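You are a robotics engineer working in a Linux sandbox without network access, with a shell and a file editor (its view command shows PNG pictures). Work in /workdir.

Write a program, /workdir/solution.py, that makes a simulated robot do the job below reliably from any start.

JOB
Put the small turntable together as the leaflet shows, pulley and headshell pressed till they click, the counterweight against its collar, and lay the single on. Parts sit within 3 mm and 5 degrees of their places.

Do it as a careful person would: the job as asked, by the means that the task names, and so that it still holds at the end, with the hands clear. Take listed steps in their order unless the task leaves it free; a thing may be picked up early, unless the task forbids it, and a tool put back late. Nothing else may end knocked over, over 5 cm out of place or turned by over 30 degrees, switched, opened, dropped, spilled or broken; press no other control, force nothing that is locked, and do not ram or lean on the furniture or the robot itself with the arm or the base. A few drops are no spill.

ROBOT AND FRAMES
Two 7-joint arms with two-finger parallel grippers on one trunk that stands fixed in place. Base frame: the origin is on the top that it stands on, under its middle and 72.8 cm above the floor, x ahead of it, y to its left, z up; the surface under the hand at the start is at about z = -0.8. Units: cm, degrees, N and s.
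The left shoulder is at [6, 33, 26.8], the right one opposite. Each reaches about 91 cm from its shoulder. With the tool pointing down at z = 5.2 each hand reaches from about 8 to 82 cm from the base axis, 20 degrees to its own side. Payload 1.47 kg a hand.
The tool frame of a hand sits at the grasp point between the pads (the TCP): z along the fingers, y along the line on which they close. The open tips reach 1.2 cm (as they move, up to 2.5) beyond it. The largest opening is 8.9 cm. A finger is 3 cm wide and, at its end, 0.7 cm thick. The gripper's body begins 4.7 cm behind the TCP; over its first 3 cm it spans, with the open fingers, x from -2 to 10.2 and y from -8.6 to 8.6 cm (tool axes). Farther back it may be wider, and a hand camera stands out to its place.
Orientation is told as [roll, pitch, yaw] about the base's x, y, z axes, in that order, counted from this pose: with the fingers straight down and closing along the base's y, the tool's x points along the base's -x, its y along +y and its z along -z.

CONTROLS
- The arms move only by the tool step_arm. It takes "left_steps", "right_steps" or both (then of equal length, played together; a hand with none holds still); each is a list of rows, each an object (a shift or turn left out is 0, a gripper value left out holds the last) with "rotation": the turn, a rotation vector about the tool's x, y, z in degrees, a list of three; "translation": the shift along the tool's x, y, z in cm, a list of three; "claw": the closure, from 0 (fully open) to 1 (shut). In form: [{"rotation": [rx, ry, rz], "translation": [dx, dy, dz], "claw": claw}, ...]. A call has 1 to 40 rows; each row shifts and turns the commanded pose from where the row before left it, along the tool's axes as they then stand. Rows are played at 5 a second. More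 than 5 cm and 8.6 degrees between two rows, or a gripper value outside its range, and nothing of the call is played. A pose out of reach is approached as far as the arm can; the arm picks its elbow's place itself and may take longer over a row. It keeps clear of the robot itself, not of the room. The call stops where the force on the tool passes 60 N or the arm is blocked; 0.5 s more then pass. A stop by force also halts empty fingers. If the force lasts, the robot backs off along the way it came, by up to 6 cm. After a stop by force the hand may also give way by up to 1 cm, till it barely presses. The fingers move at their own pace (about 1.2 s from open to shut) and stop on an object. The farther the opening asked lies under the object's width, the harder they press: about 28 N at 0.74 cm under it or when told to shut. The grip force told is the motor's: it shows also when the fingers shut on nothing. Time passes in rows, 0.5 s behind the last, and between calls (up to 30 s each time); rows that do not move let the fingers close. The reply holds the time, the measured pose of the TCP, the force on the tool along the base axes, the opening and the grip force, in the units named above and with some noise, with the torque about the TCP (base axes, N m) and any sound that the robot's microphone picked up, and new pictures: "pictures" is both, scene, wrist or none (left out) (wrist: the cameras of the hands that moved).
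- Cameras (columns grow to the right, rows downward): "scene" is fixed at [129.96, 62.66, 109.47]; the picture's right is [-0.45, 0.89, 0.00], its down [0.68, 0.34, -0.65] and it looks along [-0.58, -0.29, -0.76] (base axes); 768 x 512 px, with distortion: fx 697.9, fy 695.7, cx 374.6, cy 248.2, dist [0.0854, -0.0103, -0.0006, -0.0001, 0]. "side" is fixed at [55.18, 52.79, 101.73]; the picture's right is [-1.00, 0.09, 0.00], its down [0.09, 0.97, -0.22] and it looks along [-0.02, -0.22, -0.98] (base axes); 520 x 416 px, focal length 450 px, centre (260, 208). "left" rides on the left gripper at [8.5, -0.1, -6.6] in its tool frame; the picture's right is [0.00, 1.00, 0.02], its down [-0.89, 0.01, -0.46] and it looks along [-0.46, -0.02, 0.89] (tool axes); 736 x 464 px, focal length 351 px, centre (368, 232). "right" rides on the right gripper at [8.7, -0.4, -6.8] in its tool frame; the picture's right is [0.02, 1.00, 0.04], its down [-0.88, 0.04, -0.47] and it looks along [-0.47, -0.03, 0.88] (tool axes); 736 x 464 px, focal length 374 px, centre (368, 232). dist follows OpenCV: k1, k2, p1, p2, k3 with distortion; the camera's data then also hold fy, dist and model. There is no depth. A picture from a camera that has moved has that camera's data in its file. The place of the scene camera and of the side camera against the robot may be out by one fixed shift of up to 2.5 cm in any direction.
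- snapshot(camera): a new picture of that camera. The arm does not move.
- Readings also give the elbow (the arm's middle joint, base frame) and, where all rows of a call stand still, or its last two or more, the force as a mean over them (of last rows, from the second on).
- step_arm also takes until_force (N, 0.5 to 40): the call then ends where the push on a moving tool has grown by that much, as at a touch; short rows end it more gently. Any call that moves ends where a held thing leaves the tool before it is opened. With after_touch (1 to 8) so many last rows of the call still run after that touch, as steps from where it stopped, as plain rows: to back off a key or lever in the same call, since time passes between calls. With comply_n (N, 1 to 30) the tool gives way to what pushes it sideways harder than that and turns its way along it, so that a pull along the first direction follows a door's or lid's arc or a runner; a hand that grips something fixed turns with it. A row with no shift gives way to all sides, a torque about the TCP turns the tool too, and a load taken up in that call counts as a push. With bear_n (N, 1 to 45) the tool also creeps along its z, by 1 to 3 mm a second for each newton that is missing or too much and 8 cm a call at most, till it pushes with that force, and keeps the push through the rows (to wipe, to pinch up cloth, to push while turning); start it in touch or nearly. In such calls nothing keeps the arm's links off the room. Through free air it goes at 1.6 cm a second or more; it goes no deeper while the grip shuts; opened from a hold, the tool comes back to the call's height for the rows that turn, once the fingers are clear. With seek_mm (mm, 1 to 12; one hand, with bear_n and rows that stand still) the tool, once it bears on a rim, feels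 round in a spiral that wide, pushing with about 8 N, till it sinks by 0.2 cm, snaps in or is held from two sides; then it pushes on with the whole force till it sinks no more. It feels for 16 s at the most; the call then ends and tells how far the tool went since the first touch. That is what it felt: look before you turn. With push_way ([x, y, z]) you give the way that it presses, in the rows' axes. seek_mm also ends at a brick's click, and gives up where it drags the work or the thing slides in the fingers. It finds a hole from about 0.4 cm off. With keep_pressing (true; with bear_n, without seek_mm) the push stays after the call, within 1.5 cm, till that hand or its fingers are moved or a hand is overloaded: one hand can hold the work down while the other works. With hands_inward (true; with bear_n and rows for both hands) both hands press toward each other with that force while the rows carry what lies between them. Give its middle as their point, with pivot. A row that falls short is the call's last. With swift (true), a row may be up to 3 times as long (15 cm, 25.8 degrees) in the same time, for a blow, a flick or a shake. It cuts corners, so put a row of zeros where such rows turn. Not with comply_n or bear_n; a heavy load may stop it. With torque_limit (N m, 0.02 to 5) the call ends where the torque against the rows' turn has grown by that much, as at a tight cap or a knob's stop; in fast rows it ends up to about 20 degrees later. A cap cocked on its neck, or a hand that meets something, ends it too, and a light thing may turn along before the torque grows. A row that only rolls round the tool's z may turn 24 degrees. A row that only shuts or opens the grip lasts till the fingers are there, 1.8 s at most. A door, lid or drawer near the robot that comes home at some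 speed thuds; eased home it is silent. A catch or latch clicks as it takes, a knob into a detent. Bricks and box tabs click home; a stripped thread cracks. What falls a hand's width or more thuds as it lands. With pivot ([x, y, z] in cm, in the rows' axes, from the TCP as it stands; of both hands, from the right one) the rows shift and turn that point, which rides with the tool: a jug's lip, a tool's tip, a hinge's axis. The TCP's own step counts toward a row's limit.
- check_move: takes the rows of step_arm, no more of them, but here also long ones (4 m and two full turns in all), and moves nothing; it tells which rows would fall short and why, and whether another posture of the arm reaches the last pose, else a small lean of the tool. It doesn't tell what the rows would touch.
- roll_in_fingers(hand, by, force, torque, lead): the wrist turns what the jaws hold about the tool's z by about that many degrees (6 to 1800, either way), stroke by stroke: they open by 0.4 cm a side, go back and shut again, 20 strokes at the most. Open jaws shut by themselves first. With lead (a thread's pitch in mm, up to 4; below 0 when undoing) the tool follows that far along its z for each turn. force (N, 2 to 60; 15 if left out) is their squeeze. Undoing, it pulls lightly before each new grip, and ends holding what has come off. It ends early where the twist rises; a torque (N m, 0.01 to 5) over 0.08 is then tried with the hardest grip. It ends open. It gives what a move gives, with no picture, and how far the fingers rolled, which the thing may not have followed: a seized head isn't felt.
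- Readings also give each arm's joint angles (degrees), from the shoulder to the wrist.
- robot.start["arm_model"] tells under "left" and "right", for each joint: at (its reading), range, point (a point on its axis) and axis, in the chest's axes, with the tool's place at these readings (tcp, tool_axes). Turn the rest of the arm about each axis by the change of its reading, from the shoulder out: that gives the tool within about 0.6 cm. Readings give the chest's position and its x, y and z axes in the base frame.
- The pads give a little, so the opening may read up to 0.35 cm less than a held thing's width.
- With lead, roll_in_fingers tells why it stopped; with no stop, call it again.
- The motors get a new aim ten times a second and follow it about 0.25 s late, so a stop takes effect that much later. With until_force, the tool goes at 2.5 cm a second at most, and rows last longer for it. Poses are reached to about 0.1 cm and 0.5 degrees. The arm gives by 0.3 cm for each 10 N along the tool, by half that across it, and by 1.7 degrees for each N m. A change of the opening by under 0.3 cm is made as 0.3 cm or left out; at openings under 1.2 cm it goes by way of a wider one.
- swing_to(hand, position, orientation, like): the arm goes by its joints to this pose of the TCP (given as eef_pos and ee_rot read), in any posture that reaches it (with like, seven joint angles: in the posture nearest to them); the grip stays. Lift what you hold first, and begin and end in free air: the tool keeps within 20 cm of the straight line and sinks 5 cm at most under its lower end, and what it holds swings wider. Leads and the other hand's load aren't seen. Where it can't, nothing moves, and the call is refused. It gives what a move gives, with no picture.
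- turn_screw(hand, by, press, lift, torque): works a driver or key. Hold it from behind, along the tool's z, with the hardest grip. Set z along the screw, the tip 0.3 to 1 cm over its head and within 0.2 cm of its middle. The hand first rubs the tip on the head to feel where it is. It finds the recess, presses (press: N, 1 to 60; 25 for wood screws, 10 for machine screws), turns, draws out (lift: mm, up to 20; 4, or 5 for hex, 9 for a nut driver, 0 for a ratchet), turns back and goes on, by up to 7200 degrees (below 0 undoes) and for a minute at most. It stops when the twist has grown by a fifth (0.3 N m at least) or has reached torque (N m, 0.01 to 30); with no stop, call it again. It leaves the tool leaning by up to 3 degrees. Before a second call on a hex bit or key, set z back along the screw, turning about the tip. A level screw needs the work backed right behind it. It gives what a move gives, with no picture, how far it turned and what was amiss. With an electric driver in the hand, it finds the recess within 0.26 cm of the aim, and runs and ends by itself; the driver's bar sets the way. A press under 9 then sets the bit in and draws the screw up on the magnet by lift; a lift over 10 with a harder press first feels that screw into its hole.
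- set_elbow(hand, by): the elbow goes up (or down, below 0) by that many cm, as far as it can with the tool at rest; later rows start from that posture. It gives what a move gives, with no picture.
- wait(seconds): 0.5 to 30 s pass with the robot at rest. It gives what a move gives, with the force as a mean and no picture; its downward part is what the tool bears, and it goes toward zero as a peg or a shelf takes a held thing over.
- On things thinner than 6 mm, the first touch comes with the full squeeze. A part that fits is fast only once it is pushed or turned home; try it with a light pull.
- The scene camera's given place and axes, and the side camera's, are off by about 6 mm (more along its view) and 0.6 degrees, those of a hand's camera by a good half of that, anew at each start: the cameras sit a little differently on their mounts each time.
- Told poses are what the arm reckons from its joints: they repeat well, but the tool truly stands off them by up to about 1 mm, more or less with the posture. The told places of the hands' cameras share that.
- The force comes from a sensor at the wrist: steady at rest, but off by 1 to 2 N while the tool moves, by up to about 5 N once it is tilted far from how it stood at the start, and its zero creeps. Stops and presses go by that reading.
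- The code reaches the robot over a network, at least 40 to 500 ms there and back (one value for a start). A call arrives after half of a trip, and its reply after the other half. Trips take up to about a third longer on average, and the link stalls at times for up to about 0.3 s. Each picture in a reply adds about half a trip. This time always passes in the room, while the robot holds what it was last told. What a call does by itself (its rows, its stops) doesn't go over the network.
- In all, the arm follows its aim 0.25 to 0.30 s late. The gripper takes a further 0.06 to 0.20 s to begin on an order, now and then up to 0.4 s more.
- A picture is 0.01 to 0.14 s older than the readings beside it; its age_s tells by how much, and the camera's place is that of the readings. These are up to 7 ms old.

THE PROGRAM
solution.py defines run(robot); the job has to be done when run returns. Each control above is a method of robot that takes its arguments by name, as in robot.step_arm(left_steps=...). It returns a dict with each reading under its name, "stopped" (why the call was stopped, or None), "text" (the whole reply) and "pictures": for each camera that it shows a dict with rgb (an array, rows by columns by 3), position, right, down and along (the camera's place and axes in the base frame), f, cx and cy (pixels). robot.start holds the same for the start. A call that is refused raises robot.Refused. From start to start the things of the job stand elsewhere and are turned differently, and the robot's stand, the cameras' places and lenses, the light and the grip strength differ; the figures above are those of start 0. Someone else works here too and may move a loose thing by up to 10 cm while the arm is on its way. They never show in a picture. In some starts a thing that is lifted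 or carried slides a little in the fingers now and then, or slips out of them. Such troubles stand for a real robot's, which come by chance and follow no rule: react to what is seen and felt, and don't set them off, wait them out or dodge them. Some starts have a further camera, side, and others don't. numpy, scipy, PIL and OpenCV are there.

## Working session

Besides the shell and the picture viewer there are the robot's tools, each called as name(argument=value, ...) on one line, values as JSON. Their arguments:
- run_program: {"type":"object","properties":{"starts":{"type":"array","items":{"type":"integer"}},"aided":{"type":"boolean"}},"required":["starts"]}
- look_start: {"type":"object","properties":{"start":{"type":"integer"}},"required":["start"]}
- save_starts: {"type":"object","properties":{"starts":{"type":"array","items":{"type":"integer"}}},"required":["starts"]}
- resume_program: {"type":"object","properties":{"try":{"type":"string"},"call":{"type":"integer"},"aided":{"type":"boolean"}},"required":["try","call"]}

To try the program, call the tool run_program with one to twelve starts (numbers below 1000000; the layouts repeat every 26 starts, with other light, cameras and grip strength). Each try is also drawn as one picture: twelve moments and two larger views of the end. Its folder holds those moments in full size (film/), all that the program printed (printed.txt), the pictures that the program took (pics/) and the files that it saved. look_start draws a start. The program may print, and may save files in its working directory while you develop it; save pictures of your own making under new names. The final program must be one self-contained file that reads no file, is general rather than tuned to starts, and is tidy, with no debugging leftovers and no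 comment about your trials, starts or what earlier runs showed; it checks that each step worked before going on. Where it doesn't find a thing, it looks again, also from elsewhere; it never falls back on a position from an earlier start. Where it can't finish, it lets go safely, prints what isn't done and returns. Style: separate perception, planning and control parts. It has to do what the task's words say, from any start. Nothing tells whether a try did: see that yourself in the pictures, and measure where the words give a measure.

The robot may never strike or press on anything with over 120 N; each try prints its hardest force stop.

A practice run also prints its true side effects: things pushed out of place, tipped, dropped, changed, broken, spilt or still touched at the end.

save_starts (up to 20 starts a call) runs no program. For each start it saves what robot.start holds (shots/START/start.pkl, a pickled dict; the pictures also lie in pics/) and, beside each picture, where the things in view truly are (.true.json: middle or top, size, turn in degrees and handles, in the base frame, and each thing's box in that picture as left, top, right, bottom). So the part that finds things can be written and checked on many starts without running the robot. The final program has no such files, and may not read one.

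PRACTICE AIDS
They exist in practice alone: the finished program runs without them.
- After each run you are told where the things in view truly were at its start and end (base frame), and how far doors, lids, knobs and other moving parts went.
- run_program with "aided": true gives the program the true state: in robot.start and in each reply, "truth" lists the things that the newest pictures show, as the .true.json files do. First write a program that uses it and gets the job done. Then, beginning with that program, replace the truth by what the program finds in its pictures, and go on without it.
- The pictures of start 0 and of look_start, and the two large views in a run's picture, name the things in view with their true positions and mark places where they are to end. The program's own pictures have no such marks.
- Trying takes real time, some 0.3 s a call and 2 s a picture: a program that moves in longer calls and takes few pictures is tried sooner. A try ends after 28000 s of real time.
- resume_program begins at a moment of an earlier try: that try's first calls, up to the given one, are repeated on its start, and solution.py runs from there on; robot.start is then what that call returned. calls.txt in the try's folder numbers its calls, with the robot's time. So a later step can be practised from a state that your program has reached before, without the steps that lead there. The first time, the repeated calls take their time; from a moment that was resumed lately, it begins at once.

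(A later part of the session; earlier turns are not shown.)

```bash
cd /workdir && cat src/20_vision.py src/12_models.py
```

```text
# ======================================================================================
# Perception: pictures, and fitting the models' edges to them
# ======================================================================================


class Mount:
    """What is learnt of a camera: the error of its told place, and the hues it gives the deck."""

    def __init__(self):
        self.correction, self.deck = np.eye(4), None


class View:
    """One picture with its camera, and the fingers that stand in it."""

    def __init__(self, picture, mount, fingers=()):
        self.rgb = np.ascontiguousarray(picture["rgb"][..., :3], np.uint8)
        self.smooth = cv2.GaussianBlur(self.rgb.astype(np.float32), (0, 0), 0.7)
        axes = np.column_stack([picture[key] for key in ("right", "down", "along")])
        self.told = pose(Rotation.from_matrix(axes).as_matrix(), picture["position"])
        self.focal = np.array([picture["f"], picture.get("fy", picture["f"])])
        self.centre = np.array([picture["cx"], picture["cy"]]) - 0.5
        self.distortion = picture.get("dist")
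        self.size = np.array(self.rgb.shape[1::-1])
        self.mount, self.fingers = mount, list(fingers)
        self.maps = None

    @property
    def frame(self):
        return self.told @ self.mount.correction

    @property
    def eye(self):
        return self.frame[:3, 3]

    def project(self, points):
        local = carry(inverse(self.frame), points)
        flat = np.clip(local[..., :2] / np.maximum(local[..., 2:], 1e-3), -3, 3)
        if self.distortion is not None:
            k1, k2, p1, p2, k3 = self.distortion
            x, y = flat[..., :1], flat[..., 1:]
            r2 = np.minimum(x * x + y * y, 1.5)
            flat = flat * (1 + r2 * (k1 + r2 * (k2 + r2 * k3)) + 2 * (p1 * y + p2 * x))
            flat = flat + r2 * np.array([p2, p1])
        return flat * self.focal + self.centre

    def rays(self, pixels):
        """The directions in which a hand's camera sees pixels."""
        flat = (pixels - self.centre) / self.focal
        return unit(flat @ self.frame[:3, :2].T + self.frame[:3, 2])

    def shows(self, pixels, border=3):
        return np.all((pixels >= border) & (pixels <= self.size - 1 - border), axis=-1)

    def scale(self, point):
        """Pixels per cm at a point."""
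        return self.focal[0] / np.linalg.norm(point - self.eye)


def sample(image, pixels):
    """The image's values at a two-dimensional array of pixel positions."""
    return cv2.remap(image, pixels.astype(np.float32), None, cv2.INTER_LINEAR,
                     borderMode=cv2.BORDER_REPLICATE)


def cast(eye, rays, bodies):
    """For unit rays from the eye: the distance to the first solid met, and its paint."""
    depth, paint = np.full(len(rays), np.inf), np.full(len(rays), "", "U8")
    axis = unit(rays.sum(0))
    spread = np.arccos(np.clip((rays @ axis).min(initial=1), -1, 1))
    for body in bodies:
        for solid in body.solids:
            frame = body.frame @ solid.frame
            offset = frame[:3, 3] - eye
            away = np.sqrt(offset @ offset)
            if away > solid.reach:
                if offset @ axis < away * np.cos(min(spread + np.arcsin(solid.reach / away), 3)):
                    continue
            hit = solid.entry(-offset @ frame[:3, :3], rays @ frame[:3, :3])
            nearer = hit < depth
            depth[nearer], paint[nearer] = hit[nearer], solid.paint
    return depth, paint


def visible_edges(body, eye, others=()):
    """The body's edge points that can show from the eye, with normals and weights."""
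    pieces, others = [], apart_from(body, others)
    for solid in body.solids:
        if solid.traced:
            frame = body.frame @ solid.frame
            points, normals, weights = solid.outline(carry(inverse(frame), eye))
            pieces.append((carry(frame, points), normals @ frame[:3, :3].T, weights,
                           np.full(len(points), solid.paint, "U8"),
                           np.full((len(points), 1), 0.02 + 0.45 * solid.bevel)))
    points, normals, weights, paints, nudges = map(np.concatenate, zip(*pieces))
    away = np.linalg.norm(points - eye, axis=1)
    rays = unit(points + nudges * normals - eye)
    depth, behind = cast(eye, rays, [body, *others])
    keep = (depth > away - 0.12) & ~((paints == "black") & (behind == "black"))
    for side in (-0.12, 0.12) if others else ():
        keep &= cast(eye, unit(points + side * normals - eye), others)[0] > away - 0.5
    return points[keep], normals[keep], weights[keep]


@dataclass
class EdgeMatch:
    """Model edge points of one view and how far off (px) the picture's edges lie."""

    points: np.ndarray
    slopes: np.ndarray
    weights: np.ndarray
    offsets: np.ndarray
    clarity: np.ndarray


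def match_edges(view, edges, reach):
    """Looks along each edge point's normal, within reach (px), for the picture's edge."""
    points, normals, weights = edges
    inside = view.shows(view.project(points))
    points, normals, weights = points[inside], normals[inside], weights[inside]
    if len(points) < 4:
        return None
    pixels = view.project(points)
    jacobian = np.stack([view.project(points + 0.01 * axis) - pixels for axis in (X, Y, Z)], 2)
    along = unit(np.einsum("nij,nj->ni", jacobian, np.cross(normals, points - view.eye)))
    across = along[:, ::-1] * (1, -1)
    steps = np.arange(-reach - 1.5, reach + 1.51, 0.5)
    line = pixels[:, None] + steps[:, None] * across[:, None]
    left, middle, right = (sample(view.smooth, line + s * along[:, None]) for s in (-1, 0, 1))
    profile = (left + middle + right) / 3
    strength = np.linalg.norm(profile[:, 2:] - profile[:, :-2], axis=2)
    sideways = np.linalg.norm(right - left, axis=2)[:, 2:-2] / 2
    before, here, after = strength[:, :-2], strength[:, 1:-1], strength[:, 2:]
    clear = np.maximum(here - 1.5 * sideways - 2.0, 0)
    clear = clear / (clear + 6) * ((here >= before) & (here > after))
    rows = np.arange(len(points))
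    best = rows, np.argmax(clear * np.exp(-0.7 * (steps[2:-2] / reach) ** 2), axis=1)
    bend = np.minimum(before[best] - 2 * here[best] + after[best], -1e-6)
    offsets = steps[2:-2][best[1]] + np.clip(0.25 * (before[best] - after[best]) / bend, -0.3, 0.3)
    slopes = np.einsum("ni,nij->nj", across, jacobian) / 0.01
    return EdgeMatch(points, slopes, weights, offsets, clear[best])


def twist_rows(match, frame):
    """How the edge offsets answer to a shift (cm) and turn (degrees) in a frame's axes."""
    moments = np.radians(np.cross(match.points - frame[:3, 3], match.slopes))
    return np.c_[match.slopes @ frame[:3, :3], moments @ frame[:3, :3]]


def twisted(twist):
    return pose(rotation_of(twist[3:]), twist[:3])


def robust_step(rows, offsets, weights, freedom, so_far, tolerance):
    """The least-squares step that discounts outliers; freedom is each unknown's spread."""
    stiffness = 1 / np.maximum(freedom, 1e-4) ** 2
    step = np.zeros(rows.shape[1])
    for width in (3, 2, 1, 1):
        trust = weights / (1 + ((offsets - rows @ step) / (width * tolerance)) ** 2) ** 2
        weighted = rows.T * (trust / (4 * tolerance ** 2))
        step = np.linalg.solve(weighted @ rows + np.diag(stiffness),
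                               weighted @ offsets - stiffness * so_far)
    return step


FREE = (1, 1, 1, 15, 15, 15)
LEVEL = (1, 1, 1, 0, 0, 15)
RESTING = (1, 1, 0.03, 0, 0, 15)
SLIDING = (1.5, 1.5, 0, 0, 0, 7)
SURE, LIKELY = 0.6, 0.42
NEAR, FAR = (5, 3, 2, 1.5), (20, 14, 9, 5, 3, 2, 1.5)


def nudged(body, twist):
    return body.at(body.pivot @ twisted(twist) @ inverse(body.pivot) @ body.frame)


def fit(body, views, freedom, others=(), reaches=NEAR):
    """Moves the body till its edges lie on the pictures'.

    Freedom tells how far it may shift along and turn about the axes of its pivot.
    """
    first, twist = body, np.zeros(6)
    for reach in reaches:
        matches = [match_edges(view, visible_edges(body, view.eye, [*others, *view.fingers]), reach)
                   for view in views]
        matches = [match for match in matches if match]
        if not matches:
            break
        moved = first.pivot @ shift(twist[:3])
        twist += robust_step(np.concatenate([twist_rows(m, moved) for m in matches]),
                             np.concatenate([m.offsets for m in matches]),
                             np.concatenate([m.weights * m.clarity for m in matches]),
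                             np.array(freedom, float), twist, reach / 3)
        body = nudged(first, twist)
    if body.is_round:
        return body.at(pose((aligning(first.up, body.up) @ first.frame)[:3, :3], body.position))
    return body


def edge_support(body, views, others=(), tolerance=1.0):
    """The share of the body's visible edges that the pictures confirm."""
    found = total = 0.0
    for view in views:
        match = match_edges(view, visible_edges(body, view.eye, [*others, *view.fingers]), 2)
        if match:
            close = np.exp(-0.5 * (match.offsets / tolerance) ** 2)
            found += match.weights @ (np.minimum(match.clarity / 0.4, 1) * close)
            total += match.weights.sum()
    return found / (total + 3)


def best_fit(body, views, freedom, others):
    """The better of a fit that looks near and one that looks far, and its support."""
    near, far = (fit(body, views, freedom, others, reaches) for reaches in (NEAR, FAR))
    near_support, far_support = (edge_support(b, views, others) for b in (near, far))
    return (far, far_support) if far_support > near_support + 0.03 else (near, near_support)


def wide_fit(body, views, freedom, others):
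    """Like best_fit; where that finds little, it also sets out from poses round about."""
    best = best_fit(body, views, freedom, others)
    for amount, twist in product((-1.5, 1.5, -3, 3), np.diag(freedom)):
        if best[1] < SURE and (twist > (0.2, 0.2, 0.2, 1.5, 1.5, 1.5)).any():
            trial = best_fit(nudged(body, amount * twist), views, freedom, others)
            best = trial if trial[1] > best[1] + 0.05 else best
    return best


def calibrate_by_texture(views):
    """Corrects the views' shared mount so that the rays to matched spots meet."""
    sift, matcher = cv2.SIFT_create(1500, contrastThreshold=0.02), cv2.BFMatcher()
    spots = [sift.detectAndCompute(cv2.cvtColor(v.rgb, cv2.COLOR_RGB2GRAY), None) for v in views]
    pairs = np.array([(i, j, *spots[i][0][best.queryIdx].pt, *spots[j][0][best.trainIdx].pt)
                      for i, j in combinations(range(len(views)), 2)
                      if min(len(spots[i][0]), len(spots[j][0])) > 1
                      for best, second in matcher.knnMatch(spots[i][1], spots[j][1], k=2)
                      if best.distance < 0.7 * second.distance]).reshape(-1, 6)
    told = np.array([view.told for view in views])

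    def misses(twist, pairs):
        frames, ends = told @ twisted(twist), []
        for index, pixels in ((pairs[:, 0], pairs[:, 2:4]), (pairs[:, 1], pairs[:, 4:])):
            frame = frames[index.astype(int)]
            local = np.c_[(pixels - 0.25 - views[0].centre) / views[0].focal, np.ones(len(pairs))]
            ends.append((frame[:, :3, 3], np.einsum("nij,nj->ni", frame[:, :3, :3], unit(local))))
        (eye_a, a), (eye_b, b) = ends
        base = eye_b - eye_a
        lever = np.sqrt((np.cross(a, base) ** 2 + np.cross(b, base) ** 2).sum(1) + 1e-9)
        return np.r_[views[0].focal[0] * (np.cross(a, b) * base).sum(1) / lever, twist]

    moved = np.linalg.norm(pairs[:, 2:4] - pairs[:, 4:], axis=1) > 3
    pairs = pairs[moved & (np.abs(misses(np.zeros(6), pairs)[:-6]) < 15)]
    twist = np.zeros(6)
    for loss, width in (("soft_l1", 1.0), ("cauchy", 0.5)):
        twist = least_squares(misses, twist, args=(pairs,), loss=loss, f_scale=width).x
    views[0].mount.correction = twisted(twist)


def calibrate_by_edges(views, bodies, freedom, reaches=(3, 2, 1.5, 1.5), others=()):
    """Fits the views' shared mount and the bodies together; returns the moved bodies."""
    mount, bodies = views[0].mount, list(bodies)
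    spreads = np.r_[np.ones(6), np.tile(freedom, len(bodies))]
    total = np.zeros(len(spreads))
    for reach in reaches:
        rows, offsets, weights = [], [], []
        for view, (index, body) in product(views, enumerate(bodies, 1)):
            around = [b for b in bodies if b is not body] + [*others, *view.fingers]
            match = match_edges(view, visible_edges(body, view.eye, around), reach)
            if match:
                block = np.zeros((len(match.points), len(spreads)))
                block[:, :6] = -twist_rows(match, view.frame)
                block[:, 6 * index:6 * index + 6] = twist_rows(match, shift(body.middle))
                rows.append(block)
                offsets.append(match.offsets)
                weights.append(match.weights * match.clarity)
        if not rows:
            break
        step = robust_step(*map(np.concatenate, (rows, offsets, weights)), spreads, total, reach / 3)
        total += step
        mount.correction = mount.correction @ twisted(step[:6])
        bodies = [nudged(body, twist) for body, twist in zip(bodies, step[6:].reshape(-1, 6))]
    return bodies


ORIGIN = np.zeros(3)

# Seats in the plinth's frame, whose origin lies under its middle.
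DECK = 4.2
BEARING = np.array([-3.5, 0.0, 5.6])
IDLER_POST = np.array([-6.91, -2.39, 5.9])
MOTOR = np.array([-8.77, -3.69, 5.6])
ARM_POST = np.array([9.5, 6.2, 6.8])
ARM_REST = np.array([9.5, -2.8, 0.0])

# The tone arm's frame: origin under its pivot, x along the tube toward the headshell.
TUBE = np.array([0.0, 0.0, 2.4])
COLLAR_FACE, STUB_END, TUBE_END, PLUG_END = -1.6, -4.0, 11.2, 12.0

# The hub's frame has its origin under its disc; the headshell's lies in its socket's mouth.
HUB_HEIGHT, SHAFT_LENGTH, SPINDLE_TOP = 1.6, 1.5, 3.7
PLATTER_HEIGHT, PULLEY_HEIGHT = 1.0, 1.4
HEADSHELL_FOOT, HEADSHELL_NOSE = -1.25, 4.16
FINGER_LIFT = np.array([(3.0, 0.75, 0.22), (3.0, 1.5, 0.38), (3.0, 2.1, 0.8)])

# Holders in the board's frame, whose origin lies in the middle of its top.
BOARD_HALF, BOARD_HEIGHT = np.array([39.0, 15.0]), 0.9
PLATTER_STAND = np.array([-24.2, -3.8, 2.2])
SINGLE_STAND = np.array([25.8, -3.8, 2.5])
ARM_STAND = np.array([-36.2, -2.9, 2.6])
HUB_STAND = np.array([20.45, 11.2, 1.6])
CRADLE = np.array([-10.9, 11.2, 0.0])
STAND_RADIUS = 3.0


def post(top, radius, paint, foot=DECK, **options):
    return Rod(top, Z, (foot - top[2], 0), radius, paint, **options)


SOLIDS = {
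    "plinth": (
        Block((-13, -9.5, 4.1), (13, 9.5, DECK), "cream"),
        Block((-13.5, -10, 0), (13.5, 10, 4.1), "wood", traced=False),
        post(BEARING, 0.9, "brass"),
        Spot(BEARING, Z, 0.43, "hole"),
        post(IDLER_POST, 0.6, "steel"),
        Rod(IDLER_POST, Z, (-0.2, 1.1), 0.25, "steel", 0.12),
        post(MOTOR, 1.0, "black"),
        Rod(MOTOR, Z, (-0.2, 1.0), 0.2, "steel", 0.1),
        post(ARM_POST, 1.4, "black", DECK - 0.15, bevel=0.15),
        Rod(ARM_POST, Z, (-0.2, 1.9), 0.4, "steel", 0.15),
        Block(ARM_REST + (-0.5, -0.5, DECK), ARM_REST + (0.5, 0.5, 8.2), "black"),
        Block(ARM_REST + (-0.9, -0.5, 8.0), ARM_REST + (0.9, 0.5, 9.8), "black", traced=False),
    ),
    "pulley": (
        Rod(ORIGIN, Z, (0, PULLEY_HEIGHT), 0.7, "brass", 0.1),
        Spot(ORIGIN, -Z, 0.25, "hole"),
    ),
    "idler": (
        Rod(ORIGIN, Z, (0, 1.0), 1.5, "black", 0.08),
        Spot(Z, Z, 0.8, "white"),
        Spot(Z, Z, 0.26, "hole"),
    ),
    "hub": (
        Rod(ORIGIN, Z, (0, HUB_HEIGHT), 2.6, "steel", 0.08),
        Rod(ORIGIN, Z, (1.3, SPINDLE_TOP), 0.35, "steel", 0.2),
        Rod(ORIGIN, Z, (-SHAFT_LENGTH, 0.2), 0.4, "steel", 0.1),
    ),
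    "platter": (
        Rod(ORIGIN, Z, (0, PLATTER_HEIGHT), 7.5, "teal", 0.08),
        Spot(PLATTER_HEIGHT * Z, Z, 0.38, "hole"),
    ),
    "tone arm": (
        Rod(ORIGIN, Z, (0, 3.0), 1.1, "black", 0.1),
        Rod(TUBE, X, (0, TUBE_END), 0.4, "steel"),
        Rod(TUBE, X, (TUBE_END - 0.2, PLUG_END), 0.25, "brass", 0.1),
        Rod(TUBE, X, (COLLAR_FACE, 0), 0.6, "black"),
        Rod(TUBE, X, (STUB_END, 0), 0.35, "steel", 0.1),
    ),
    "counterweight": (
        Rod(ORIGIN, Z, (-0.8, 0.8), 1.2, "brass", 0.08),
        Spot(0.8 * Z, Z, 0.39, "hole"),
        Spot(-0.8 * Z, -Z, 0.39, "hole"),
    ),
    "headshell": (
        Block((1.0, -0.79, 0.07), (HEADSHELL_NOSE, 0.79, 0.33), "black"),
        Rod(ORIGIN, X, (0, 1.2), 0.55, "black"),
        Block((1.68, -0.7, HEADSHELL_FOOT), (3.88, 0.7, 0.07), "yellow", 0.05),
        *(Rod(a, unit(b - a), (0, 0.77), 0.11, "steel") for a, b in zip(FINGER_LIFT, FINGER_LIFT[1:])),
    ),
    "adaptor": (
        Rod(ORIGIN, Z, (0, 1.4), 1.85, "steel", 0.08),
        Spot(1.4 * Z, Z, 0.39, "hole"),
    ),
    "single": (
        Rod(ORIGIN, Z, (0, 0.18), 8.75, "black"),
        Spot(0.18 * Z, Z, 4.33, "orange"),
        Spot(0.18 * Z, Z, 1.9, "hole"),
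    ),
    "board": (
        Block((*-BOARD_HALF + 0.4, -0.05), (*BOARD_HALF - 0.4, 0), "red"),
        Block((*-BOARD_HALF, -BOARD_HEIGHT), (*BOARD_HALF, -0.06), "wood", traced=False),
        post(PLATTER_STAND, STAND_RADIUS, "wood", 0, traced=False),
        Rod(PLATTER_STAND, Z, (0, 0.8), 0.3, "wood", traced=False),
        post(SINGLE_STAND, STAND_RADIUS, "wood", 0, traced=False),
        Rod(SINGLE_STAND, Z, (0, 0.6), 1.8, "wood"),
        post(ARM_STAND, 1.4, "wood", 0),
        Rod(ARM_STAND, Z, (0, 1.9), 0.4, "wood", traced=False),
        Block(ARM_STAND + (-0.9, 8.3, -2.6), ARM_STAND + (0.9, 9.3, 3.0), "wood", traced=False),
        post(HUB_STAND, 1.3, "wood", 0),
        Block(CRADLE + (-1.5, -1.1, 0), CRADLE + (-1.1, 1.1, 0.55), "wood"),
        Block(CRADLE + (1.1, -1.1, 0), CRADLE + (1.5, 1.1, 0.55), "wood"),
    ),
    "table": (Block((-52, -19, -5), (52, 28, -BOARD_HEIGHT), "wood", traced=False),),
    "pillar": (Rod(ORIGIN, Z, (-1, 34), 6.5, "white", traced=False),),
    "mast": (Rod(ORIGIN, Z, (-1, 100), 4.0, "black", traced=False),),
    "anything": (Block((-40, -16, 0), (40, 22, 11), "white", traced=False),),
    "leaflet": (Block((-45, -12, 0), (40, 0, 30), "white", traced=False,
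                      frame=shift((0, -17, -BOARD_HEIGHT)) @ turn(X, 24)),
                Block((-45, -45, 0), (40, -29, 26), "white", traced=False)),
}


def model(name, frame):
    return Body(name, SOLIDS[name], frame)


class Scene:
    """What is known of the things: their poses, and which parts are on the plinth."""

    def __init__(self):
        self.bodies, self.last_seen, self.assembled = {}, {}, ["plinth"]

    def __getitem__(self, name):
        return self.bodies[name]

    def __contains__(self, name):
        return name in self.bodies

    def put(self, *bodies):
        for body in bodies:
            self.bodies[body.name], self.last_seen[body.name] = body, body.middle
            if body.name == "board":
                self.put(model("table", body.frame))

    def forget(self, name):
        self.bodies.pop(name, None)

    def others(self, *names):
        return [body for name, body in self.bodies.items() if name not in names]

    def assembly(self):
        return joined([self[name] for name in self.assembled])

    def move_assembly(self, frame):
        change = frame @ inverse(self["plinth"].frame)
        self.put(*(self[name].at(change @ self[name].frame) for name in self.assembled))


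MAX_OPENING = 8.89


def tip_reach(opening):
    """How far the fingertips stand beyond the TCP; they swing on 5.5 cm links."""
    return np.sqrt(5.5 ** 2 - (opening / 2 - 0.9) ** 2) - 3.0


@lru_cache(maxsize=None)
def hand_solids(opening):
    """The fingers (first six), then the knuckles, housing, camera and wrist, in the tool frame."""
    pad, tip = opening / 2, tip_reach(opening)
    knuckle = np.interp(opening, (0, 2.2, 5.3, MAX_OPENING), (5.1, 6.15, 7.5, 8.6))
    knuckle_z = np.interp(opening, (0, 2.2, 5.3, MAX_OPENING), (-4.0, -4.3, -5.1, -6.5))
    pieces = [((-1.5, pad, tip - 3.9), (1.5, pad + 0.65, tip)),
              ((-1.0, pad + 0.6, tip - 3.9), (1.0, pad + 1.35, tip - 1.15)),
              ((-1.7, pad + 0.3, -5.0), (1.7, pad + 1.8, tip - 3.9)),
              ((-1.5, pad + 1.5, -6.0), (1.5, pad + 3.0, tip - 5.4)),
              ((-1.0, 3.0, -8.0), (1.0, knuckle, knuckle_z))]
    boxes = [(np.multiply(low, (1, side, 1)), np.multiply(high, (1, side, 1)))
             for low, high in pieces for side in (-1, 1)]
    boxes += [((-2.4, -5.15, -15), (3.9, 5.15, -4.7)), ((-5.8, -2.2, -15), (-2.0, 2.2, -7.8)),
              ((6.8, -2.6, -10.5), (12.0, 2.6, -5.6)), ((3.5, -1.0, -13), (8.0, 1.0, -9.0)),
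              ((-4.0, -4.0, -30), (4.0, 4.0, -15))]
    return tuple(Block(low, high, "black", traced=False) for low, high in boxes)
```

```bash
cd /workdir && cat src/34_layout.py src/45_grasps.py src/47_handling.py
```

```text
PARTS = ("platter", "single", "tone arm", "hub", "adaptor", "headshell", "idler", "counterweight",
         "pulley")
STANDS = {"platter": shift(PLATTER_STAND), "single": shift(SINGLE_STAND),
          "tone arm": shift(ARM_STAND) @ turn(Z, 90)}


def find_plinth(assembly, views, centre, reach, freedom):
    """The plinth with what it carries; None if the views do not show it."""
    rough, _ = match_from_above(assembly, DECK, views, centre, reach, 0.5, range(0, 360, 4))
    guesses = [fit(rough.at(rough.frame @ turn(Z, flip)), views, freedom, (), FAR[1:])
               for flip in (0, 180)]
    supports = [edge_support(guess, views) for guess in guesses]
    return guesses[np.argmax(supports)] if max(supports) > LIKELY else None


def confirmed(body, views, known, freedom=FREE):
    """The loose part fitted anew near its pose; None if the views do not show it there."""
    body = squared(best_fit(body, views, freedom, known)[0], views, known)
    body = right_way_round(body, views)
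    return body if belief(body, views, known) > LIKELY else None


def find_disc(name, views, known, centre, reach):
    """A disc near the centre, at whichever height the views agree on it."""
    matches = [match_from_above(model(name, pose()), 0.5, views, centre * (1, 1, 0) + height * Z,
                                reach, 0.5, [0]) for height in range(0, 12, 2)]
    rough, _ = max(matches, key=lambda match: match[1])
    return confirmed(fit(rough, views, FREE, known, FAR[:2]), views, known)


def find_layout(views, centre):
    """The board, the plinth and the parts on stands; this also calibrates the views' camera."""
    calibrate_by_texture(views)
    board, _ = find_board(views, centre, 20)
    plinth = find_plinth(model("plinth", pose()), views, board.position, 25, LEVEL)
    if plinth is None:
        return [board]
    deck = np.concatenate([main_colours(plinth, view) for view in views])
    views[0].mount.deck = np.median(hues(deck), axis=0)
    board = board.at(shift((plinth.position - board.position) * Z) @ board.frame)
    board = fit(board, views, (2, 2, 0.1, 0, 0, 5), [plinth], FAR[1:])
    parts = [confirmed(model(name, board.frame @ stand), views, [board, plinth], LEVEL)
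             for name, stand in STANDS.items()]
    return calibrate_by_edges(views, [board, plinth, *filter(None, parts)], LEVEL)


def reconsidered(body, views, known):
    """Like confirmed, but a small part is also tried in its other attitudes at that place."""
    found = [confirmed(body, views, known)]
    if body.name in ATTITUDES:
        found.append(find_small_part(body.name, views, known, body.middle, 1.2))
    return max(filter(None, found), key=lambda guess: belief(guess, views, known), default=None)


def review(scene, names, views, centre, reach):
    """Checks the named parts that the views show, and searches near the centre for missing ones.

    The first is forgotten if it is not found; the others then still count as being in the way.
    """
    before = [scene[name] for name in names[1:] if name in scene]
    for name in names:
        near = nearest_views(views, scene[name].middle) if name in scene else []
        if len(near) > 1:
            check = reconsidered if name == names[0] else confirmed
            body = check(scene[name], near, scene.others(name))
            scene.put(body) if body else scene.forget(name)
    for name in names:
        if name not in scene:
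            search = (find_small_part if name in ATTITUDES else
                      find_tone_arm if name == "tone arm" else find_disc)
            scene.put(*filter(None, [search(name, views, scene.others(), centre, reach)]))
    scene.put(*(body for body in before if body.name not in scene))


@dataclass(eq=False)
class Grasp:
    """The tool's pose in a part's frame, the part's width there and how awkward it is."""

    tool: np.ndarray
    width: float
    cost: float = 0.0
    play: float = 1.2

    def dearer(self, cost, **changes):
        return replace(self, cost=self.cost + cost, **changes)

    @property
    def opening(self):
        return self.width + self.play

    def path(self, part):
        """The tool's poses from a few cm off to the grip."""
        return [part.frame @ self.tool @ shift(-back * Z) for back in (3, 1.2, 0)]

    def lifted(self, tool):
        """Where the tool goes from the grip to raise the part clear."""
        return shift(4 * Z) @ tool


@dataclass(eq=False)
class Scoop(Grasp):
    """A grasp of a disc's rim: the lower finger slips under it at a slant and tips the disc up."""

    slant: float = 35.0
    tipping: np.ndarray = None

    def path(self, part):
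        entry = turn(Y, self.slant, -part.extent * X) @ shift((self.play / 2 - 0.2) * Z)
        entry, tipped = (part.frame @ frame @ self.tool for frame in (entry, self.tipping))
        return [entry @ shift(-4 * Z), entry, between(entry, tipped, 0.5), tipped]

    def lifted(self, tool):
        """The disc is brought level as it rises."""
        up, pads = (tool @ inverse(self.tool))[:3, 2], carry(tool, tip_reach(self.width) * Z)
        return shift((2 + angle_between(up, Z) / 4) * Z) @ aligning(up, Z, pads) @ tool


def pinch(point, camera_side, lean, width, floor, aside=None):
    """A grasp round a point from above whose lowest finger corner comes down to floor."""
    tilt = np.radians(lean)
    aside = np.clip(lean / 30, -0.8, 0.8) if aside is None else aside
    depth = (point[2] - floor - 1.5 * abs(np.sin(tilt)) + aside * np.sin(tilt)) / np.cos(tilt)
    depth = min(depth, 2.0)
    tool = tool_pose(point, camera_side, lean) @ shift((-aside, 0, depth - tip_reach(width)))
    return Grasp(tool, width, (lean / 30) ** 2 + 4 * max(0.45 - depth, 0))


def with_narrow(grasps):
    """The grasps, and the same with the fingers barely open, for tight places."""
    return [*grasps, *(grasp.dearer(2.5, play=0.6) for grasp in grasps)]


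def round_grasps(width, middle, floor, leans=(0, -12, -22, -32, -45, -58, 15)):
    """Grasps across a round part at a height, also with the part near either edge of the pads."""
    return with_narrow([*(pinch(middle * Z, 0, lean, width, floor) for lean in leans),
                        *(pinch(middle * Z, 0, 0, width, floor, aside).dearer(3)
                          for aside in (-0.8, 0.8))])


def hub_grasps():
    """Grasps across its disc or, failing that, its spindle."""
    leans = (0, -12, -22, -32, -45, 15, 30, 45)
    return [*round_grasps(5.2, HUB_HEIGHT / 2, -0.7, leans),
            *(pinch(3.0 * Z, 0, lean, 0.7, HUB_HEIGHT + 0.25).dearer(5) for lean in leans)]


def tone_arm_grasps():
    """Grasps across its pivot, preferably with the camera over the tube."""
    return [pinch(1.9 * Z, side, lean, 2.2, 0.4).dearer(cost)
            for side, cost in ((0, 0), (180, 3)) for lean in (0, -10, -20, -30, 15)]


def counterweight_grasps():
    """Grasps across its round side with the face that leads, -z, at the fingers' edge."""
    grasps = [(pinch(ORIGIN, 0, lean, 2.4, floor, 0.45 + lean / 20), cost)
              for floor, cost in ((-0.53, 2), (-0.95, 0)) for lean in (0, -15, -30, 15)]
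    return with_narrow([grasp.dearer(cost, tool=turn(Y, 90) @ grasp.tool) for grasp, cost in grasps])


def headshell_grasps():
    """Grasps across its plate, just clear of its finger lift; best with the camera over the socket."""
    grasps = []
    for (side, cost), lean in product(((180, 0), (0, 2)), (0, -15, -30, -42, 15)):
        grasp = pinch(1.2 * X + 0.2 * Z, side, lean, 1.6, -1.0, 0)
        lift = min(carry(inverse(grasp.tool), FINGER_LIFT)[:, 0], key=abs)
        grasps.append(grasp.dearer(cost, tool=grasp.tool @ shift((lift - 1.85 * np.sign(lift)) * X)))
    return with_narrow(grasps)


def rim_grasps(radius, thickness, bite):
    """The fingers over and under the rim of a disc that lies on a stand or leans on something."""

    def play(slant):
        """What keeps the upper fingertip clear of the disc."""
        return (0.4 + thickness + bite * np.sin(slant)) / np.cos(slant) - thickness + 0.2

    grip = np.array([bite - radius - tip_reach(thickness), 0, thickness / 2])
    ways = ((0, 34, 15, STAND_RADIUS), (5, 42, 20, STAND_RADIUS), (9, 52, 24, STAND_RADIUS),
            (4, 22, 7, radius), (4, 8, 0, 0))
    return [Scoop(pose(np.column_stack([up * Y, up * Z, X]), grip), thickness, cost,
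                  play(np.radians(slant)), slant, turn(Y, tipping, hinge * X))
            for up in (1, -1) for cost, slant, tipping, hinge in ways]


@dataclass(eq=False)
class Fitting:
    """How one part goes on: onto what, where there, which way (own axes) and how far.

    Tilt is how it stands in its seat when it is let go, and slack how far the fingers then open.
    A part that clicks home has a button: where shut fingertips stand to press it.
    One that goes on sideways does so at a known height over the board.
    """

    name: str
    carrier: str
    seat: np.ndarray
    way: np.ndarray
    travel: float
    grasps: list
    spin_step: int = 15
    reversible: bool = False
    button: tuple = ()
    snug: bool = False
    tilt: np.ndarray = field(default_factory=pose)
    slack: float = 1.0
    height: float = None

    @property
    def is_disc(self):
        return isinstance(self.grasps[0], Scoop)

    @property
    def goes_down(self):
        return self.seat[2, :3] @ self.way < -0.5

    @property
    def needs_steadying(self):
        """Whether pressing it home would push the plinth along."""
        return bool(self.button) and not self.goes_down

    @property
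    def spins(self):
        return [turn(Z, angle) for angle in range(0, 360, self.spin_step)]

    def seated(self, scene):
        return model(self.name, scene[self.carrier].frame @ self.seat)

    def direction(self, scene):
        return self.seated(scene).frame[:3, :3] @ self.way

    def shortfall(self, scene, part):
        """How far the part has still to go into its seat, and how far it lies beside the way."""
        offset, way = self.seated(scene).position - part.position, self.direction(scene)
        return offset @ way, np.linalg.norm(np.cross(offset, way))

    def tool_at(self, scene, spin, held, gap):
        """The tool's pose when the part, held at a pose in the tool, is a gap short of its seat."""
        return self.seated(scene).frame @ spin @ shift(-gap * self.way) @ self.tilt @ inverse(held)


FITTINGS = (
    Fitting("pulley", "plinth", shift(MOTOR), -Z, 1.0, round_grasps(1.4, 0.7, 0.25),
            button=(0, 0, PULLEY_HEIGHT)),
    Fitting("idler", "plinth", shift(IDLER_POST), -Z, 1.1, round_grasps(3.0, 0.5, 0.13)),
    Fitting("hub", "plinth", shift(BEARING), -Z, SHAFT_LENGTH, hub_grasps()),
    Fitting("platter", "hub", shift(HUB_HEIGHT * Z), -Z, SPINDLE_TOP - HUB_HEIGHT,
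            rim_grasps(7.5, PLATTER_HEIGHT, 2.35), spin_step=5),
    Fitting("tone arm", "plinth", shift(ARM_POST) @ turn(Z, -90), -Z, 1.9,
            tone_arm_grasps(), spin_step=360),
    Fitting("counterweight", "tone arm", shift(TUBE + (COLLAR_FACE - 0.8) * X) @ turn(Y, -90), -Z,
            COLLAR_FACE - STUB_END, counterweight_grasps(), reversible=True, height=9.17),
    Fitting("headshell", "tone arm", shift(TUBE + TUBE_END * X), -X, PLUG_END - TUBE_END,
            headshell_grasps(), spin_step=360, button=(HEADSHELL_NOSE + 1.5, 0, -0.5), height=9.27),
    Fitting("adaptor", "hub", shift((HUB_HEIGHT + PLATTER_HEIGHT) * Z), -Z, 1.1,
            round_grasps(3.7, 0.7, 0.2)),
    Fitting("single", "adaptor", pose(), -Z, 1.2, rim_grasps(8.75, 0.18, 2.0), spin_step=5,
            tilt=turn(Y, 4.6, 7.5 * X), slack=0.5, snug=True),
)


def slant_cost(tool):
    return (angle_between(tool[:3, 2], -Z) / 60) ** 2


def plan_placing(chain, obstacles, scene, fitting, held, width):
    """How to spin the part, held at a pose in the tool, in its seat, and what that costs."""

    def effort(spin):
        path = [fitting.tool_at(scene, spin, held, gap) for gap in (fitting.travel + 1, 1, 0)]
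        path.append(path[-1] @ shift(-4 * Z))
        crowds_right_arm = max(path[0][1, 2], 0) if fitting.needs_steadying else 0
        return pose_cost(chain, obstacles, path, width + fitting.slack) + 12 * crowds_right_arm

    return cheapest([(slant_cost(fitting.tool_at(scene, spin, held, 0)), spin)
                     for spin in fitting.spins], effort)


def twins(fitting, part):
    """The part in all the frames in which it looks the same."""
    frame = part.frame
    if part.is_round:
        frame = frame @ turn(Z, heading(frame[2, :3]))
    flips = [turn(X, 180, part.solids[0].frame[:3, 3])] if fitting.reversible else []
    return [part.at(frame @ flip @ spin) for flip in [pose(), *flips] for spin in fitting.spins]


def grasp_cost(chain, obstacles, part, grasp):
    """How awkward it is to take the part so. It is judged a little above where it seems to lie."""
    sunk = -obstacles.gaps(carry(part.frame, skin(part.solids)), 1).min()
    path = [shift(np.clip(sunk + 0.05, 0, 0.25) * Z) @ tool for tool in grasp.path(part)]
    crowding = obstacles.crowding(hand_skin(grasp.width), path[-1:])
    if crowding == np.inf:
        return np.inf
    return crowding / 3 + pose_cost(chain, obstacles, [*path, grasp.lifted(path[-1])], grasp.opening)


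def plan_picking(chain, obstacles, scene, fitting):
    """The twin of the part and the grasp that serve best both to take it and to fit it."""

    @lru_cache(maxsize=None)
    def placing_cost(grasp):
        return plan_placing(chain, obstacles, scene, fitting, inverse(grasp.tool), grasp.width)[1]

    def effort(option):
        cost = grasp_cost(chain, obstacles, *option)
        return cost if cost == np.inf else cost + placing_cost(option[1])

    return cheapest([(grasp.cost + slant_cost(part.frame @ grasp.tool), (part, grasp))
                     for part in twins(fitting, scene[fitting.name]) for grasp in fitting.grasps],
                    effort)[0]


def free_spots(board, known):
    """The few places on the board that have most room round them."""

    def clutter(spot):
        points = level_grid(spot, 6, 1).reshape(-1, 3)
        raised = floor_under(points, known)[0] > spot[2] + 0.2
        return (raised @ np.exp(-np.linalg.norm(points - spot, axis=1) / 2)
                + np.linalg.norm(spot - board.position) / 50)

    return sorted(carry(board.frame, list(product(range(-24, 25, 4), (4, 8, 11), [0]))),
                  key=clutter)[:4]


def crosswise_pinches(fitting, part):
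    """Pinches about a level line across a small part: a change of lean then turns it over."""
    middle, across, width = part.middle, Y, fitting.grasps[0].width
    if part.name == "headshell":
        middle, across, width = carry(part.frame, HEADSHELL_NOSE / 2 * X), X, HEADSHELL_NOSE
    lines = [twin.frame[:3, :3] @ across for twin in twins(fitting, part)]
    sides = {round(heading(line) + side) % 360 for line in lines if abs(line[2]) < 0.2
             for side in (90, 270)}
    grasps = [pinch(middle, side, lean, width, lowest(part) + 0.12, aside)
              for side, lean, aside in product(sides, (-55, -35, -15, 0, 12, 22), (-1.1, 0, 0.8))]
    return [grasp for grasp in grasps
            if carry(inverse(grasp.tool), middle)[2] < tip_reach(width) - 0.2]


def tube_pinches(part):
    """Pinches across the tone arm's tube or stub: a roll about the tube then stands it up."""
    along, grasps = part.frame[:3, 0], []
    for place, side, roll, depth in product((-3.3, 3, 5.5, 8), (0, 180), range(-30, 31, 15),
                                            (0.7, 0.4)):
        point = carry(part.frame, TUBE + place * X)
        grasp = pinch(point, heading(along) + side, 0, 0.75, point[2] - depth)
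        grasps.append(grasp.dearer(abs(place - 3) / 5, tool=turn(along, roll, point) @ grasp.tool))
    return grasps


def turning_means(fitting, part):
    """Grasps of a part that lies amiss, and tilts of the hand with which it may be laid down."""
    if part.name == "tone arm":
        grasps, leans, rolls = tube_pinches(part), (-20, 0, 20), range(-60, 61, 15)
    else:
        grasps, leans, rolls = crosswise_pinches(fitting, part), (-60, -45, -20, 0, 11, 22), [0]
    return (with_narrow([replace(grasp, tool=inverse(part.frame) @ grasp.tool) for grasp in grasps]),
            [turn(X, roll) @ tool_pose(ORIGIN, 0, lean) for lean, roll in product(leans, rolls)])


def plan_turning(chain, obstacles, scene, fitting):
    """A grasp of a part that lies amiss, and a tool pose that lays it down better, in the open."""
    if fitting.is_disc:
        return None
    part = scene[fitting.name]
    grasps, tilts = turning_means(fitting, part)
    spots = free_spots(scene["board"], scene.others(part.name))

    def laying(grasp, tilt, spot=ORIGIN, side=0):
        tool = turn(Z, side) @ tilts[tilt]
        turned = part.at(tool @ inverse(grasp.tool))
        bottom = min(lowest(turned), carry(tool, hand_skin(grasp.opening))[:, 2].min())
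        move = shift(spot - (*turned.middle[:2], bottom - 0.3))
        return move @ tool, turned.at(move @ turned.frame)

    def shortcoming(grasp, tilt):
        tool, turned = laying(grasp, tilt)
        amiss = abs(angle_between(turned.up, Z) - angle_between(fitting.seat[:3, 2], Z))
        return grasp.cost + slant_cost(tool) / 2 + amiss / 3 + 8 * lowest(turned)

    def awkwardness(grasp, tool, turned):
        crowding = obstacles.crowding(skin(part.solids), [shift(0.5 * Z) @ turned.frame])
        return crowding + pose_cost(chain, obstacles, [tool, tool @ shift(-4 * Z)], grasp.opening)

    @lru_cache(maxsize=None)
    def place(grasp, tilt):
        return cheapest([(rank, laying(grasp, tilt, spot, side)) for rank, spot in enumerate(spots)
                         for side in range(0, 360, 30)], lambda pair: awkwardness(grasp, *pair))

    def effort(option):
        cost = grasp_cost(chain, obstacles, part, option[0])
        return cost if cost == np.inf else (cost + place(*option)[1]) / 4

    options = [min(((shortcoming(grasp, tilt), (grasp, tilt)) for tilt in range(len(tilts))),
                   key=lambda pair: pair[0]) for grasp in grasps]
    best, _ = cheapest(options, effort)
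    return best and (best[0], place(*best)[0][0])


def plan_upright(chain, obstacles, tool, point):
    """A pose, turned as little from the tool's as is easy, with shut fingertips at a point."""
    options = [((swing / 90) ** 2, tool_pose(point + tip_reach(0) * Z, heading(tool[:3, 0]) + swing))
               for swing in range(-180, 180, 20)]
    return cheapest(options, lambda goal: pose_cost(chain, obstacles, [goal], 0))[0]


def plan_pressing(chain, obstacles, tool, scene, fitting):
    """A pose in which shut fingers press a part: downward with their tips, else with their edge."""
    button, way = carry(fitting.seated(scene).frame, fitting.button), fitting.direction(scene)
    if fitting.goes_down:
        return plan_upright(chain, obstacles, tool, button)
    options = [(swing / 45 + (roll / 15) ** 2,
                shift(button) @ turn(way, roll) @ tool_pose(tip_reach(0) * Z, heading(way) + swing))
               for swing, roll in product((0, 180), range(-40, 41, 10))]
    return cheapest(options, lambda goal: pose_cost(
        chain, obstacles, [shift(8 * Z - 2 * way) @ goal, goal, shift(0.7 * way) @ goal], 0))[0]


def plan_steadying(chain, obstacles, plinth, other_arm):
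    """A pose in which shut fingers bear on the deck, with the arm well clear of the other one.

    Near the tone arm is best, as a push along it then has little leverage to turn the plinth.
    """

    def effort(tool):
        path = [tool @ shift(-back * Z) for back in (1.5, 4, 7)]
        cost = pose_cost(chain, obstacles, path, 0)
        if cost == np.inf:
            return cost
        joints = chain.posture(path[0])
        links = np.concatenate([np.linspace(*link, 8) for goal in path
                                for link in chain.links(chain.solve(goal, joints))])
        room = min(obstacles.gaps(links, 20).min() - chain.LINK_RADIUS,
                   *(other_arm.distance(carry(goal, hand_skin(0))).min() for goal in path))
        return cost + 20 / room ** 2 if room > 1 else np.inf

    options = []
    spots = [(x, side * y, DECK) for x, y in ((-9, 8), (-4, 8.8), (2.5, 8), (5, 7.5))
             for side in (-1, 1)]
    for spot, side in product(spots, range(0, 360, 30)):
        for lean, way in [(0, 0), *product((15, 33), range(0, 360, 45))]:
            tool = turn(toward(way), lean) @ tool_pose(tip_reach(0) * Z, side)
            options.append(((lean / 25) ** 2 + ((ARM_POST[0] - spot[0]) / 10) ** 4,
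                            shift(carry(plinth.frame, spot)) @ tool))
    return cheapest(options, effort)[0]
```

```bash
cd /workdir && cat src/60_arm.py; cat dev/ed.py; cat build.sh; cat sum.sh
```

```text
# ======================================================================================
# Control: the arms
# ======================================================================================


class Setback(Exception):
    """A step did not go as planned."""


def need(value, complaint):
    """The value, unless it is missing or false."""
    if value is None or value is False or value is np.False_:
        raise Setback(complaint)
    return value


class Arm:
    """One arm with its gripper and camera. It keeps track of its aim and of what it holds."""

    POINTING_DOWN = np.diag([-1.0, 1.0, -1.0])
    ROWS_PER_CALL, STIFFNESS = 40, 14.0

    def __init__(self, robot, hand):
        self.robot, self.hand = robot, hand
        self.chain, self.mount = Chain(robot.start, hand), Mount()
        self.clicks, self.stuck = 0, False
        self.held, self.held_width, self.squeezing, self.lost = None, 0.0, False, None
        self._read(robot.start)
        self.aim, self.post, self.unloaded = self.tool, self.tool, self.force
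        self.camera = inverse(self.tool) @ View(robot.start["pictures"][hand], self.mount).told

    def _read(self, reply):
        angles = Rotation.from_euler("xyz", reply[f"{self.hand}_ee_rot"], degrees=True)
        self.tool = pose(angles.as_matrix() @ self.POINTING_DOWN, reply[f"{self.hand}_eef_pos"])
        self.joints = np.array(reply[f"{self.hand}_joint angles"])
        self.opening = float(np.clip(reply[f"{self.hand}_width"], 0, MAX_OPENING))
        self.force = np.array(reply.get(f"{self.hand}_mean force")
                              or reply[f"{self.hand}_contact_force"])
        self.stopped = reply["stopped"]
        self.clicks += "heard: snap" in reply["text"]
        if self.stopped:
            self.aim = self.tool
        if self.held and (self.opening < 0.3 * self.held_width
                          or "left the tool" in str(self.stopped)):
            self.held, self.lost = None, self.load()
            raise Setback("it slipped out of the fingers")

    def _play(self, rows, **options):
        self._read(self.robot.step_arm(**{f"{self.hand}_steps": rows}, **options))

    def follow(self, poses, **options):
        """Moves through the poses, one a row. Tells whether nothing stopped it."""
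        for first in range(0, len(poses), self.ROWS_PER_CALL):
            rows = []
            for goal in poses[first:first + self.ROWS_PER_CALL]:
                step, self.aim = inverse(self.aim) @ goal, goal
                rows.append({"translation": step[:3, 3].tolist(),
                             "rotation": vector_of(step).tolist()})
            self._play(rows, **options)
            if self.stopped:
                return False
        return True

    def move(self, *corners, pace=4.0, spin=8.0):
        """Moves along the corners, which it has to reach."""
        need(self.follow(spaced([self.aim, *corners], pace, spin)), "the arm was stopped")
        distance, angle = separation(self.aim, self.tool)
        self.stuck = distance > 2 or angle > 8
        if self.stuck:
            self.aim = self.tool
            raise Setback("the arm fell short")

    def rise_to(self, height):
        """Goes straight up to about a height, unless it is higher."""
        if self.aim[2, 3] < height:
            self.follow(spaced([self.aim, shift((height - self.aim[2, 3]) * Z) @ self.aim], 3, 8))
            self.aim = self.tool
        need(self.tool[2, 3] > height - 5, "the hand cannot rise")

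    def feel(self, *corners, force, pace):
        """Moves slowly along the corners till it touches something. Tells whether it did."""
        return not self.follow(spaced([self.aim, *corners], pace, 5 * pace), until_force=force)

    def settle(self, goal, way, tolerance=0.04):
        """Goes to the goal and corrects till the tool lies on the line through it along way."""
        self.move(goal, pace=1.5)
        for _ in range(4):
            miss = np.cross(self.tool[:3, 3] - goal[:3, 3], way)
            if np.linalg.norm(miss) < tolerance:
                break
            self.aim = between(self.aim, self.tool, 0.7)
            self.move(goal)

    def press(self, way, force, reach):
        """Pushes along a way, giving way sideways, till a click, the force or the reach's end."""
        unloaded, start, clicks = self.unloaded, self.tool[:3, 3], self.clicks
        for _ in range(30):
            load = self.force - unloaded
            push = -load @ way
            if self.clicks > clicks or push > force or (self.tool[:3, 3] - start) @ way > reach:
                break
            step = np.clip(force - push, 1.2, 4) / self.STIFFNESS * way + 0.03 * (load + push * way)
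            if not self.follow([shift(step) @ self.aim]):
                break

    def ease(self):
        """Stops pushing."""
        if np.linalg.norm(self.force - self.unloaded) > 1.5:
            self.move(self.tool, pace=0.5)

    def comb(self, depth):
        """Sets a disc down a little past its pin and draws it back in a zigzag till it catches."""
        ahead = unit(self.aim[:3, 2] * (1, 1, 0))
        start = shift(0.35 * ahead - depth * Z) @ self.aim
        self.move(shift(depth * Z) @ start, start, pace=0.3)
        self.follow([shift(0.45 * np.sin(10 * np.pi * share) * np.cross(Z, ahead)
                           - 0.8 * share * ahead) @ start for share in np.linspace(0, 1, 41)[1:]],
                    until_force=4)
        self.ease()
        pull = (self.force - self.unloaded) * (1, 1, 0)
        self.move(shift(np.clip(0.05 * pull, -0.2, 0.2)) @ self.aim)

    def seek(self, way):
        """Bears lightly along a way and feels round till the load sinks in."""
        self.follow([self.aim] * 5, bear_n=8, seek_mm=3, push_way=(way @ self.aim[:3, :3]).tolist())
        self.aim = self.tool

    def swing(self, goal):
        """Goes to the goal by the joints, into the usual posture."""
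        joints = need(self.chain.posture(goal), "a pose is out of reach")
        angles = Rotation.from_matrix(goal[:3, :3] @ self.POINTING_DOWN).as_euler("xyz", True)
        reply = self.robot.swing_to(hand=self.hand, position=goal[:3, 3].tolist(),
                                    orientation=angles.tolist(), like=joints.tolist())
        self.aim, self.stuck = goal, False
        self._read(reply)
        need(not self.stopped, "the arm was stopped")

    def raise_elbow(self):
        """Goes back into the usual posture on the spot, if it can."""
        if self.chain.posture(self.aim) is not None:
            with suppress(self.robot.Refused):
                self.swing(self.aim)

    def open_to(self, opening):
        self.held, self.squeezing = None, opening == 0
        self._play([{"claw": float(np.clip(1 - opening / MAX_OPENING, 0, 1))}])

    def grip(self, part, grasp):
        """Shuts the fingers on a part that lies between them as the grasp has it."""
        self.open_to(0)
        self.tare()
        if abs(self.opening - grasp.width) > min(0.4, 0.6 * grasp.width):
            self.open_to(grasp.opening)
            raise Setback("the fingers missed it")
        self.held, self.held_width = part.at(inverse(grasp.tool)), self.opening

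    def tare(self):
        """Stands still and takes the force felt as zero."""
        self.follow([self.aim] * 3)
        self.unloaded = self.force

    def load(self):
        """What it holds, in the base frame."""
        pads = self.tool @ shift((tip_reach(self.opening) - 0.6) * Z)
        return Body(self.held.name, self.held.solids, self.tool @ self.held.frame, pads)

    def correct_load(self, body):
        self.held = self.held.at(inverse(self.tool) @ body.frame)

    def riders(self):
        """Points on the hand and its load, in the tool's frame."""
        load = [carry(self.held.frame, skin(self.held.solids))] if self.held else []
        return np.concatenate([hand_skin(self.opening), *load])

    def body(self):
        return Body("hand", hand_solids(round(self.opening, 1)), self.tool)

    def limbs(self):
        return self.chain.body(self.joints)

    def look(self, *covers):
        """A view from its camera; covers are moving things that hide a part of the scene."""
        picture = self.robot.snapshot(camera=self.hand)["pictures"][self.hand]
        fingers = Body("fingers", self.body().solids[:6], self.tool)
        return View(picture, self.mount, [fingers, *covers, *([self.load()] if self.held else [])])


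def sub(p,*pairs):
    import glob
    p=glob.glob('/workdir/src/'+p+'*')[0] if p.isdigit() else p
    s=open(p).read()
    for a,b in zip(pairs[::2],pairs[1::2]):
        assert s.count(a)==1,(p,a,s.count(a));s=s.replace(a,b)
    open(p,'w').write(s)
#!/bin/bash
cd /workdir; cat src/[0-9]*.py > dev/lib.py; cat src/[0-9]*.py "$@" > solution.py
#!/bin/bash
for d in runs/$1*/; do echo "${d:5}: $(grep '^!!' $d/log.txt | grep -v 'on purpose' | sed 's/^!! //; s/ \[.*//' | uniq -c | sed 's/^ *1 //; s/^ *//' | paste -sd';' | cut -c1-${W:-600})"; done
```

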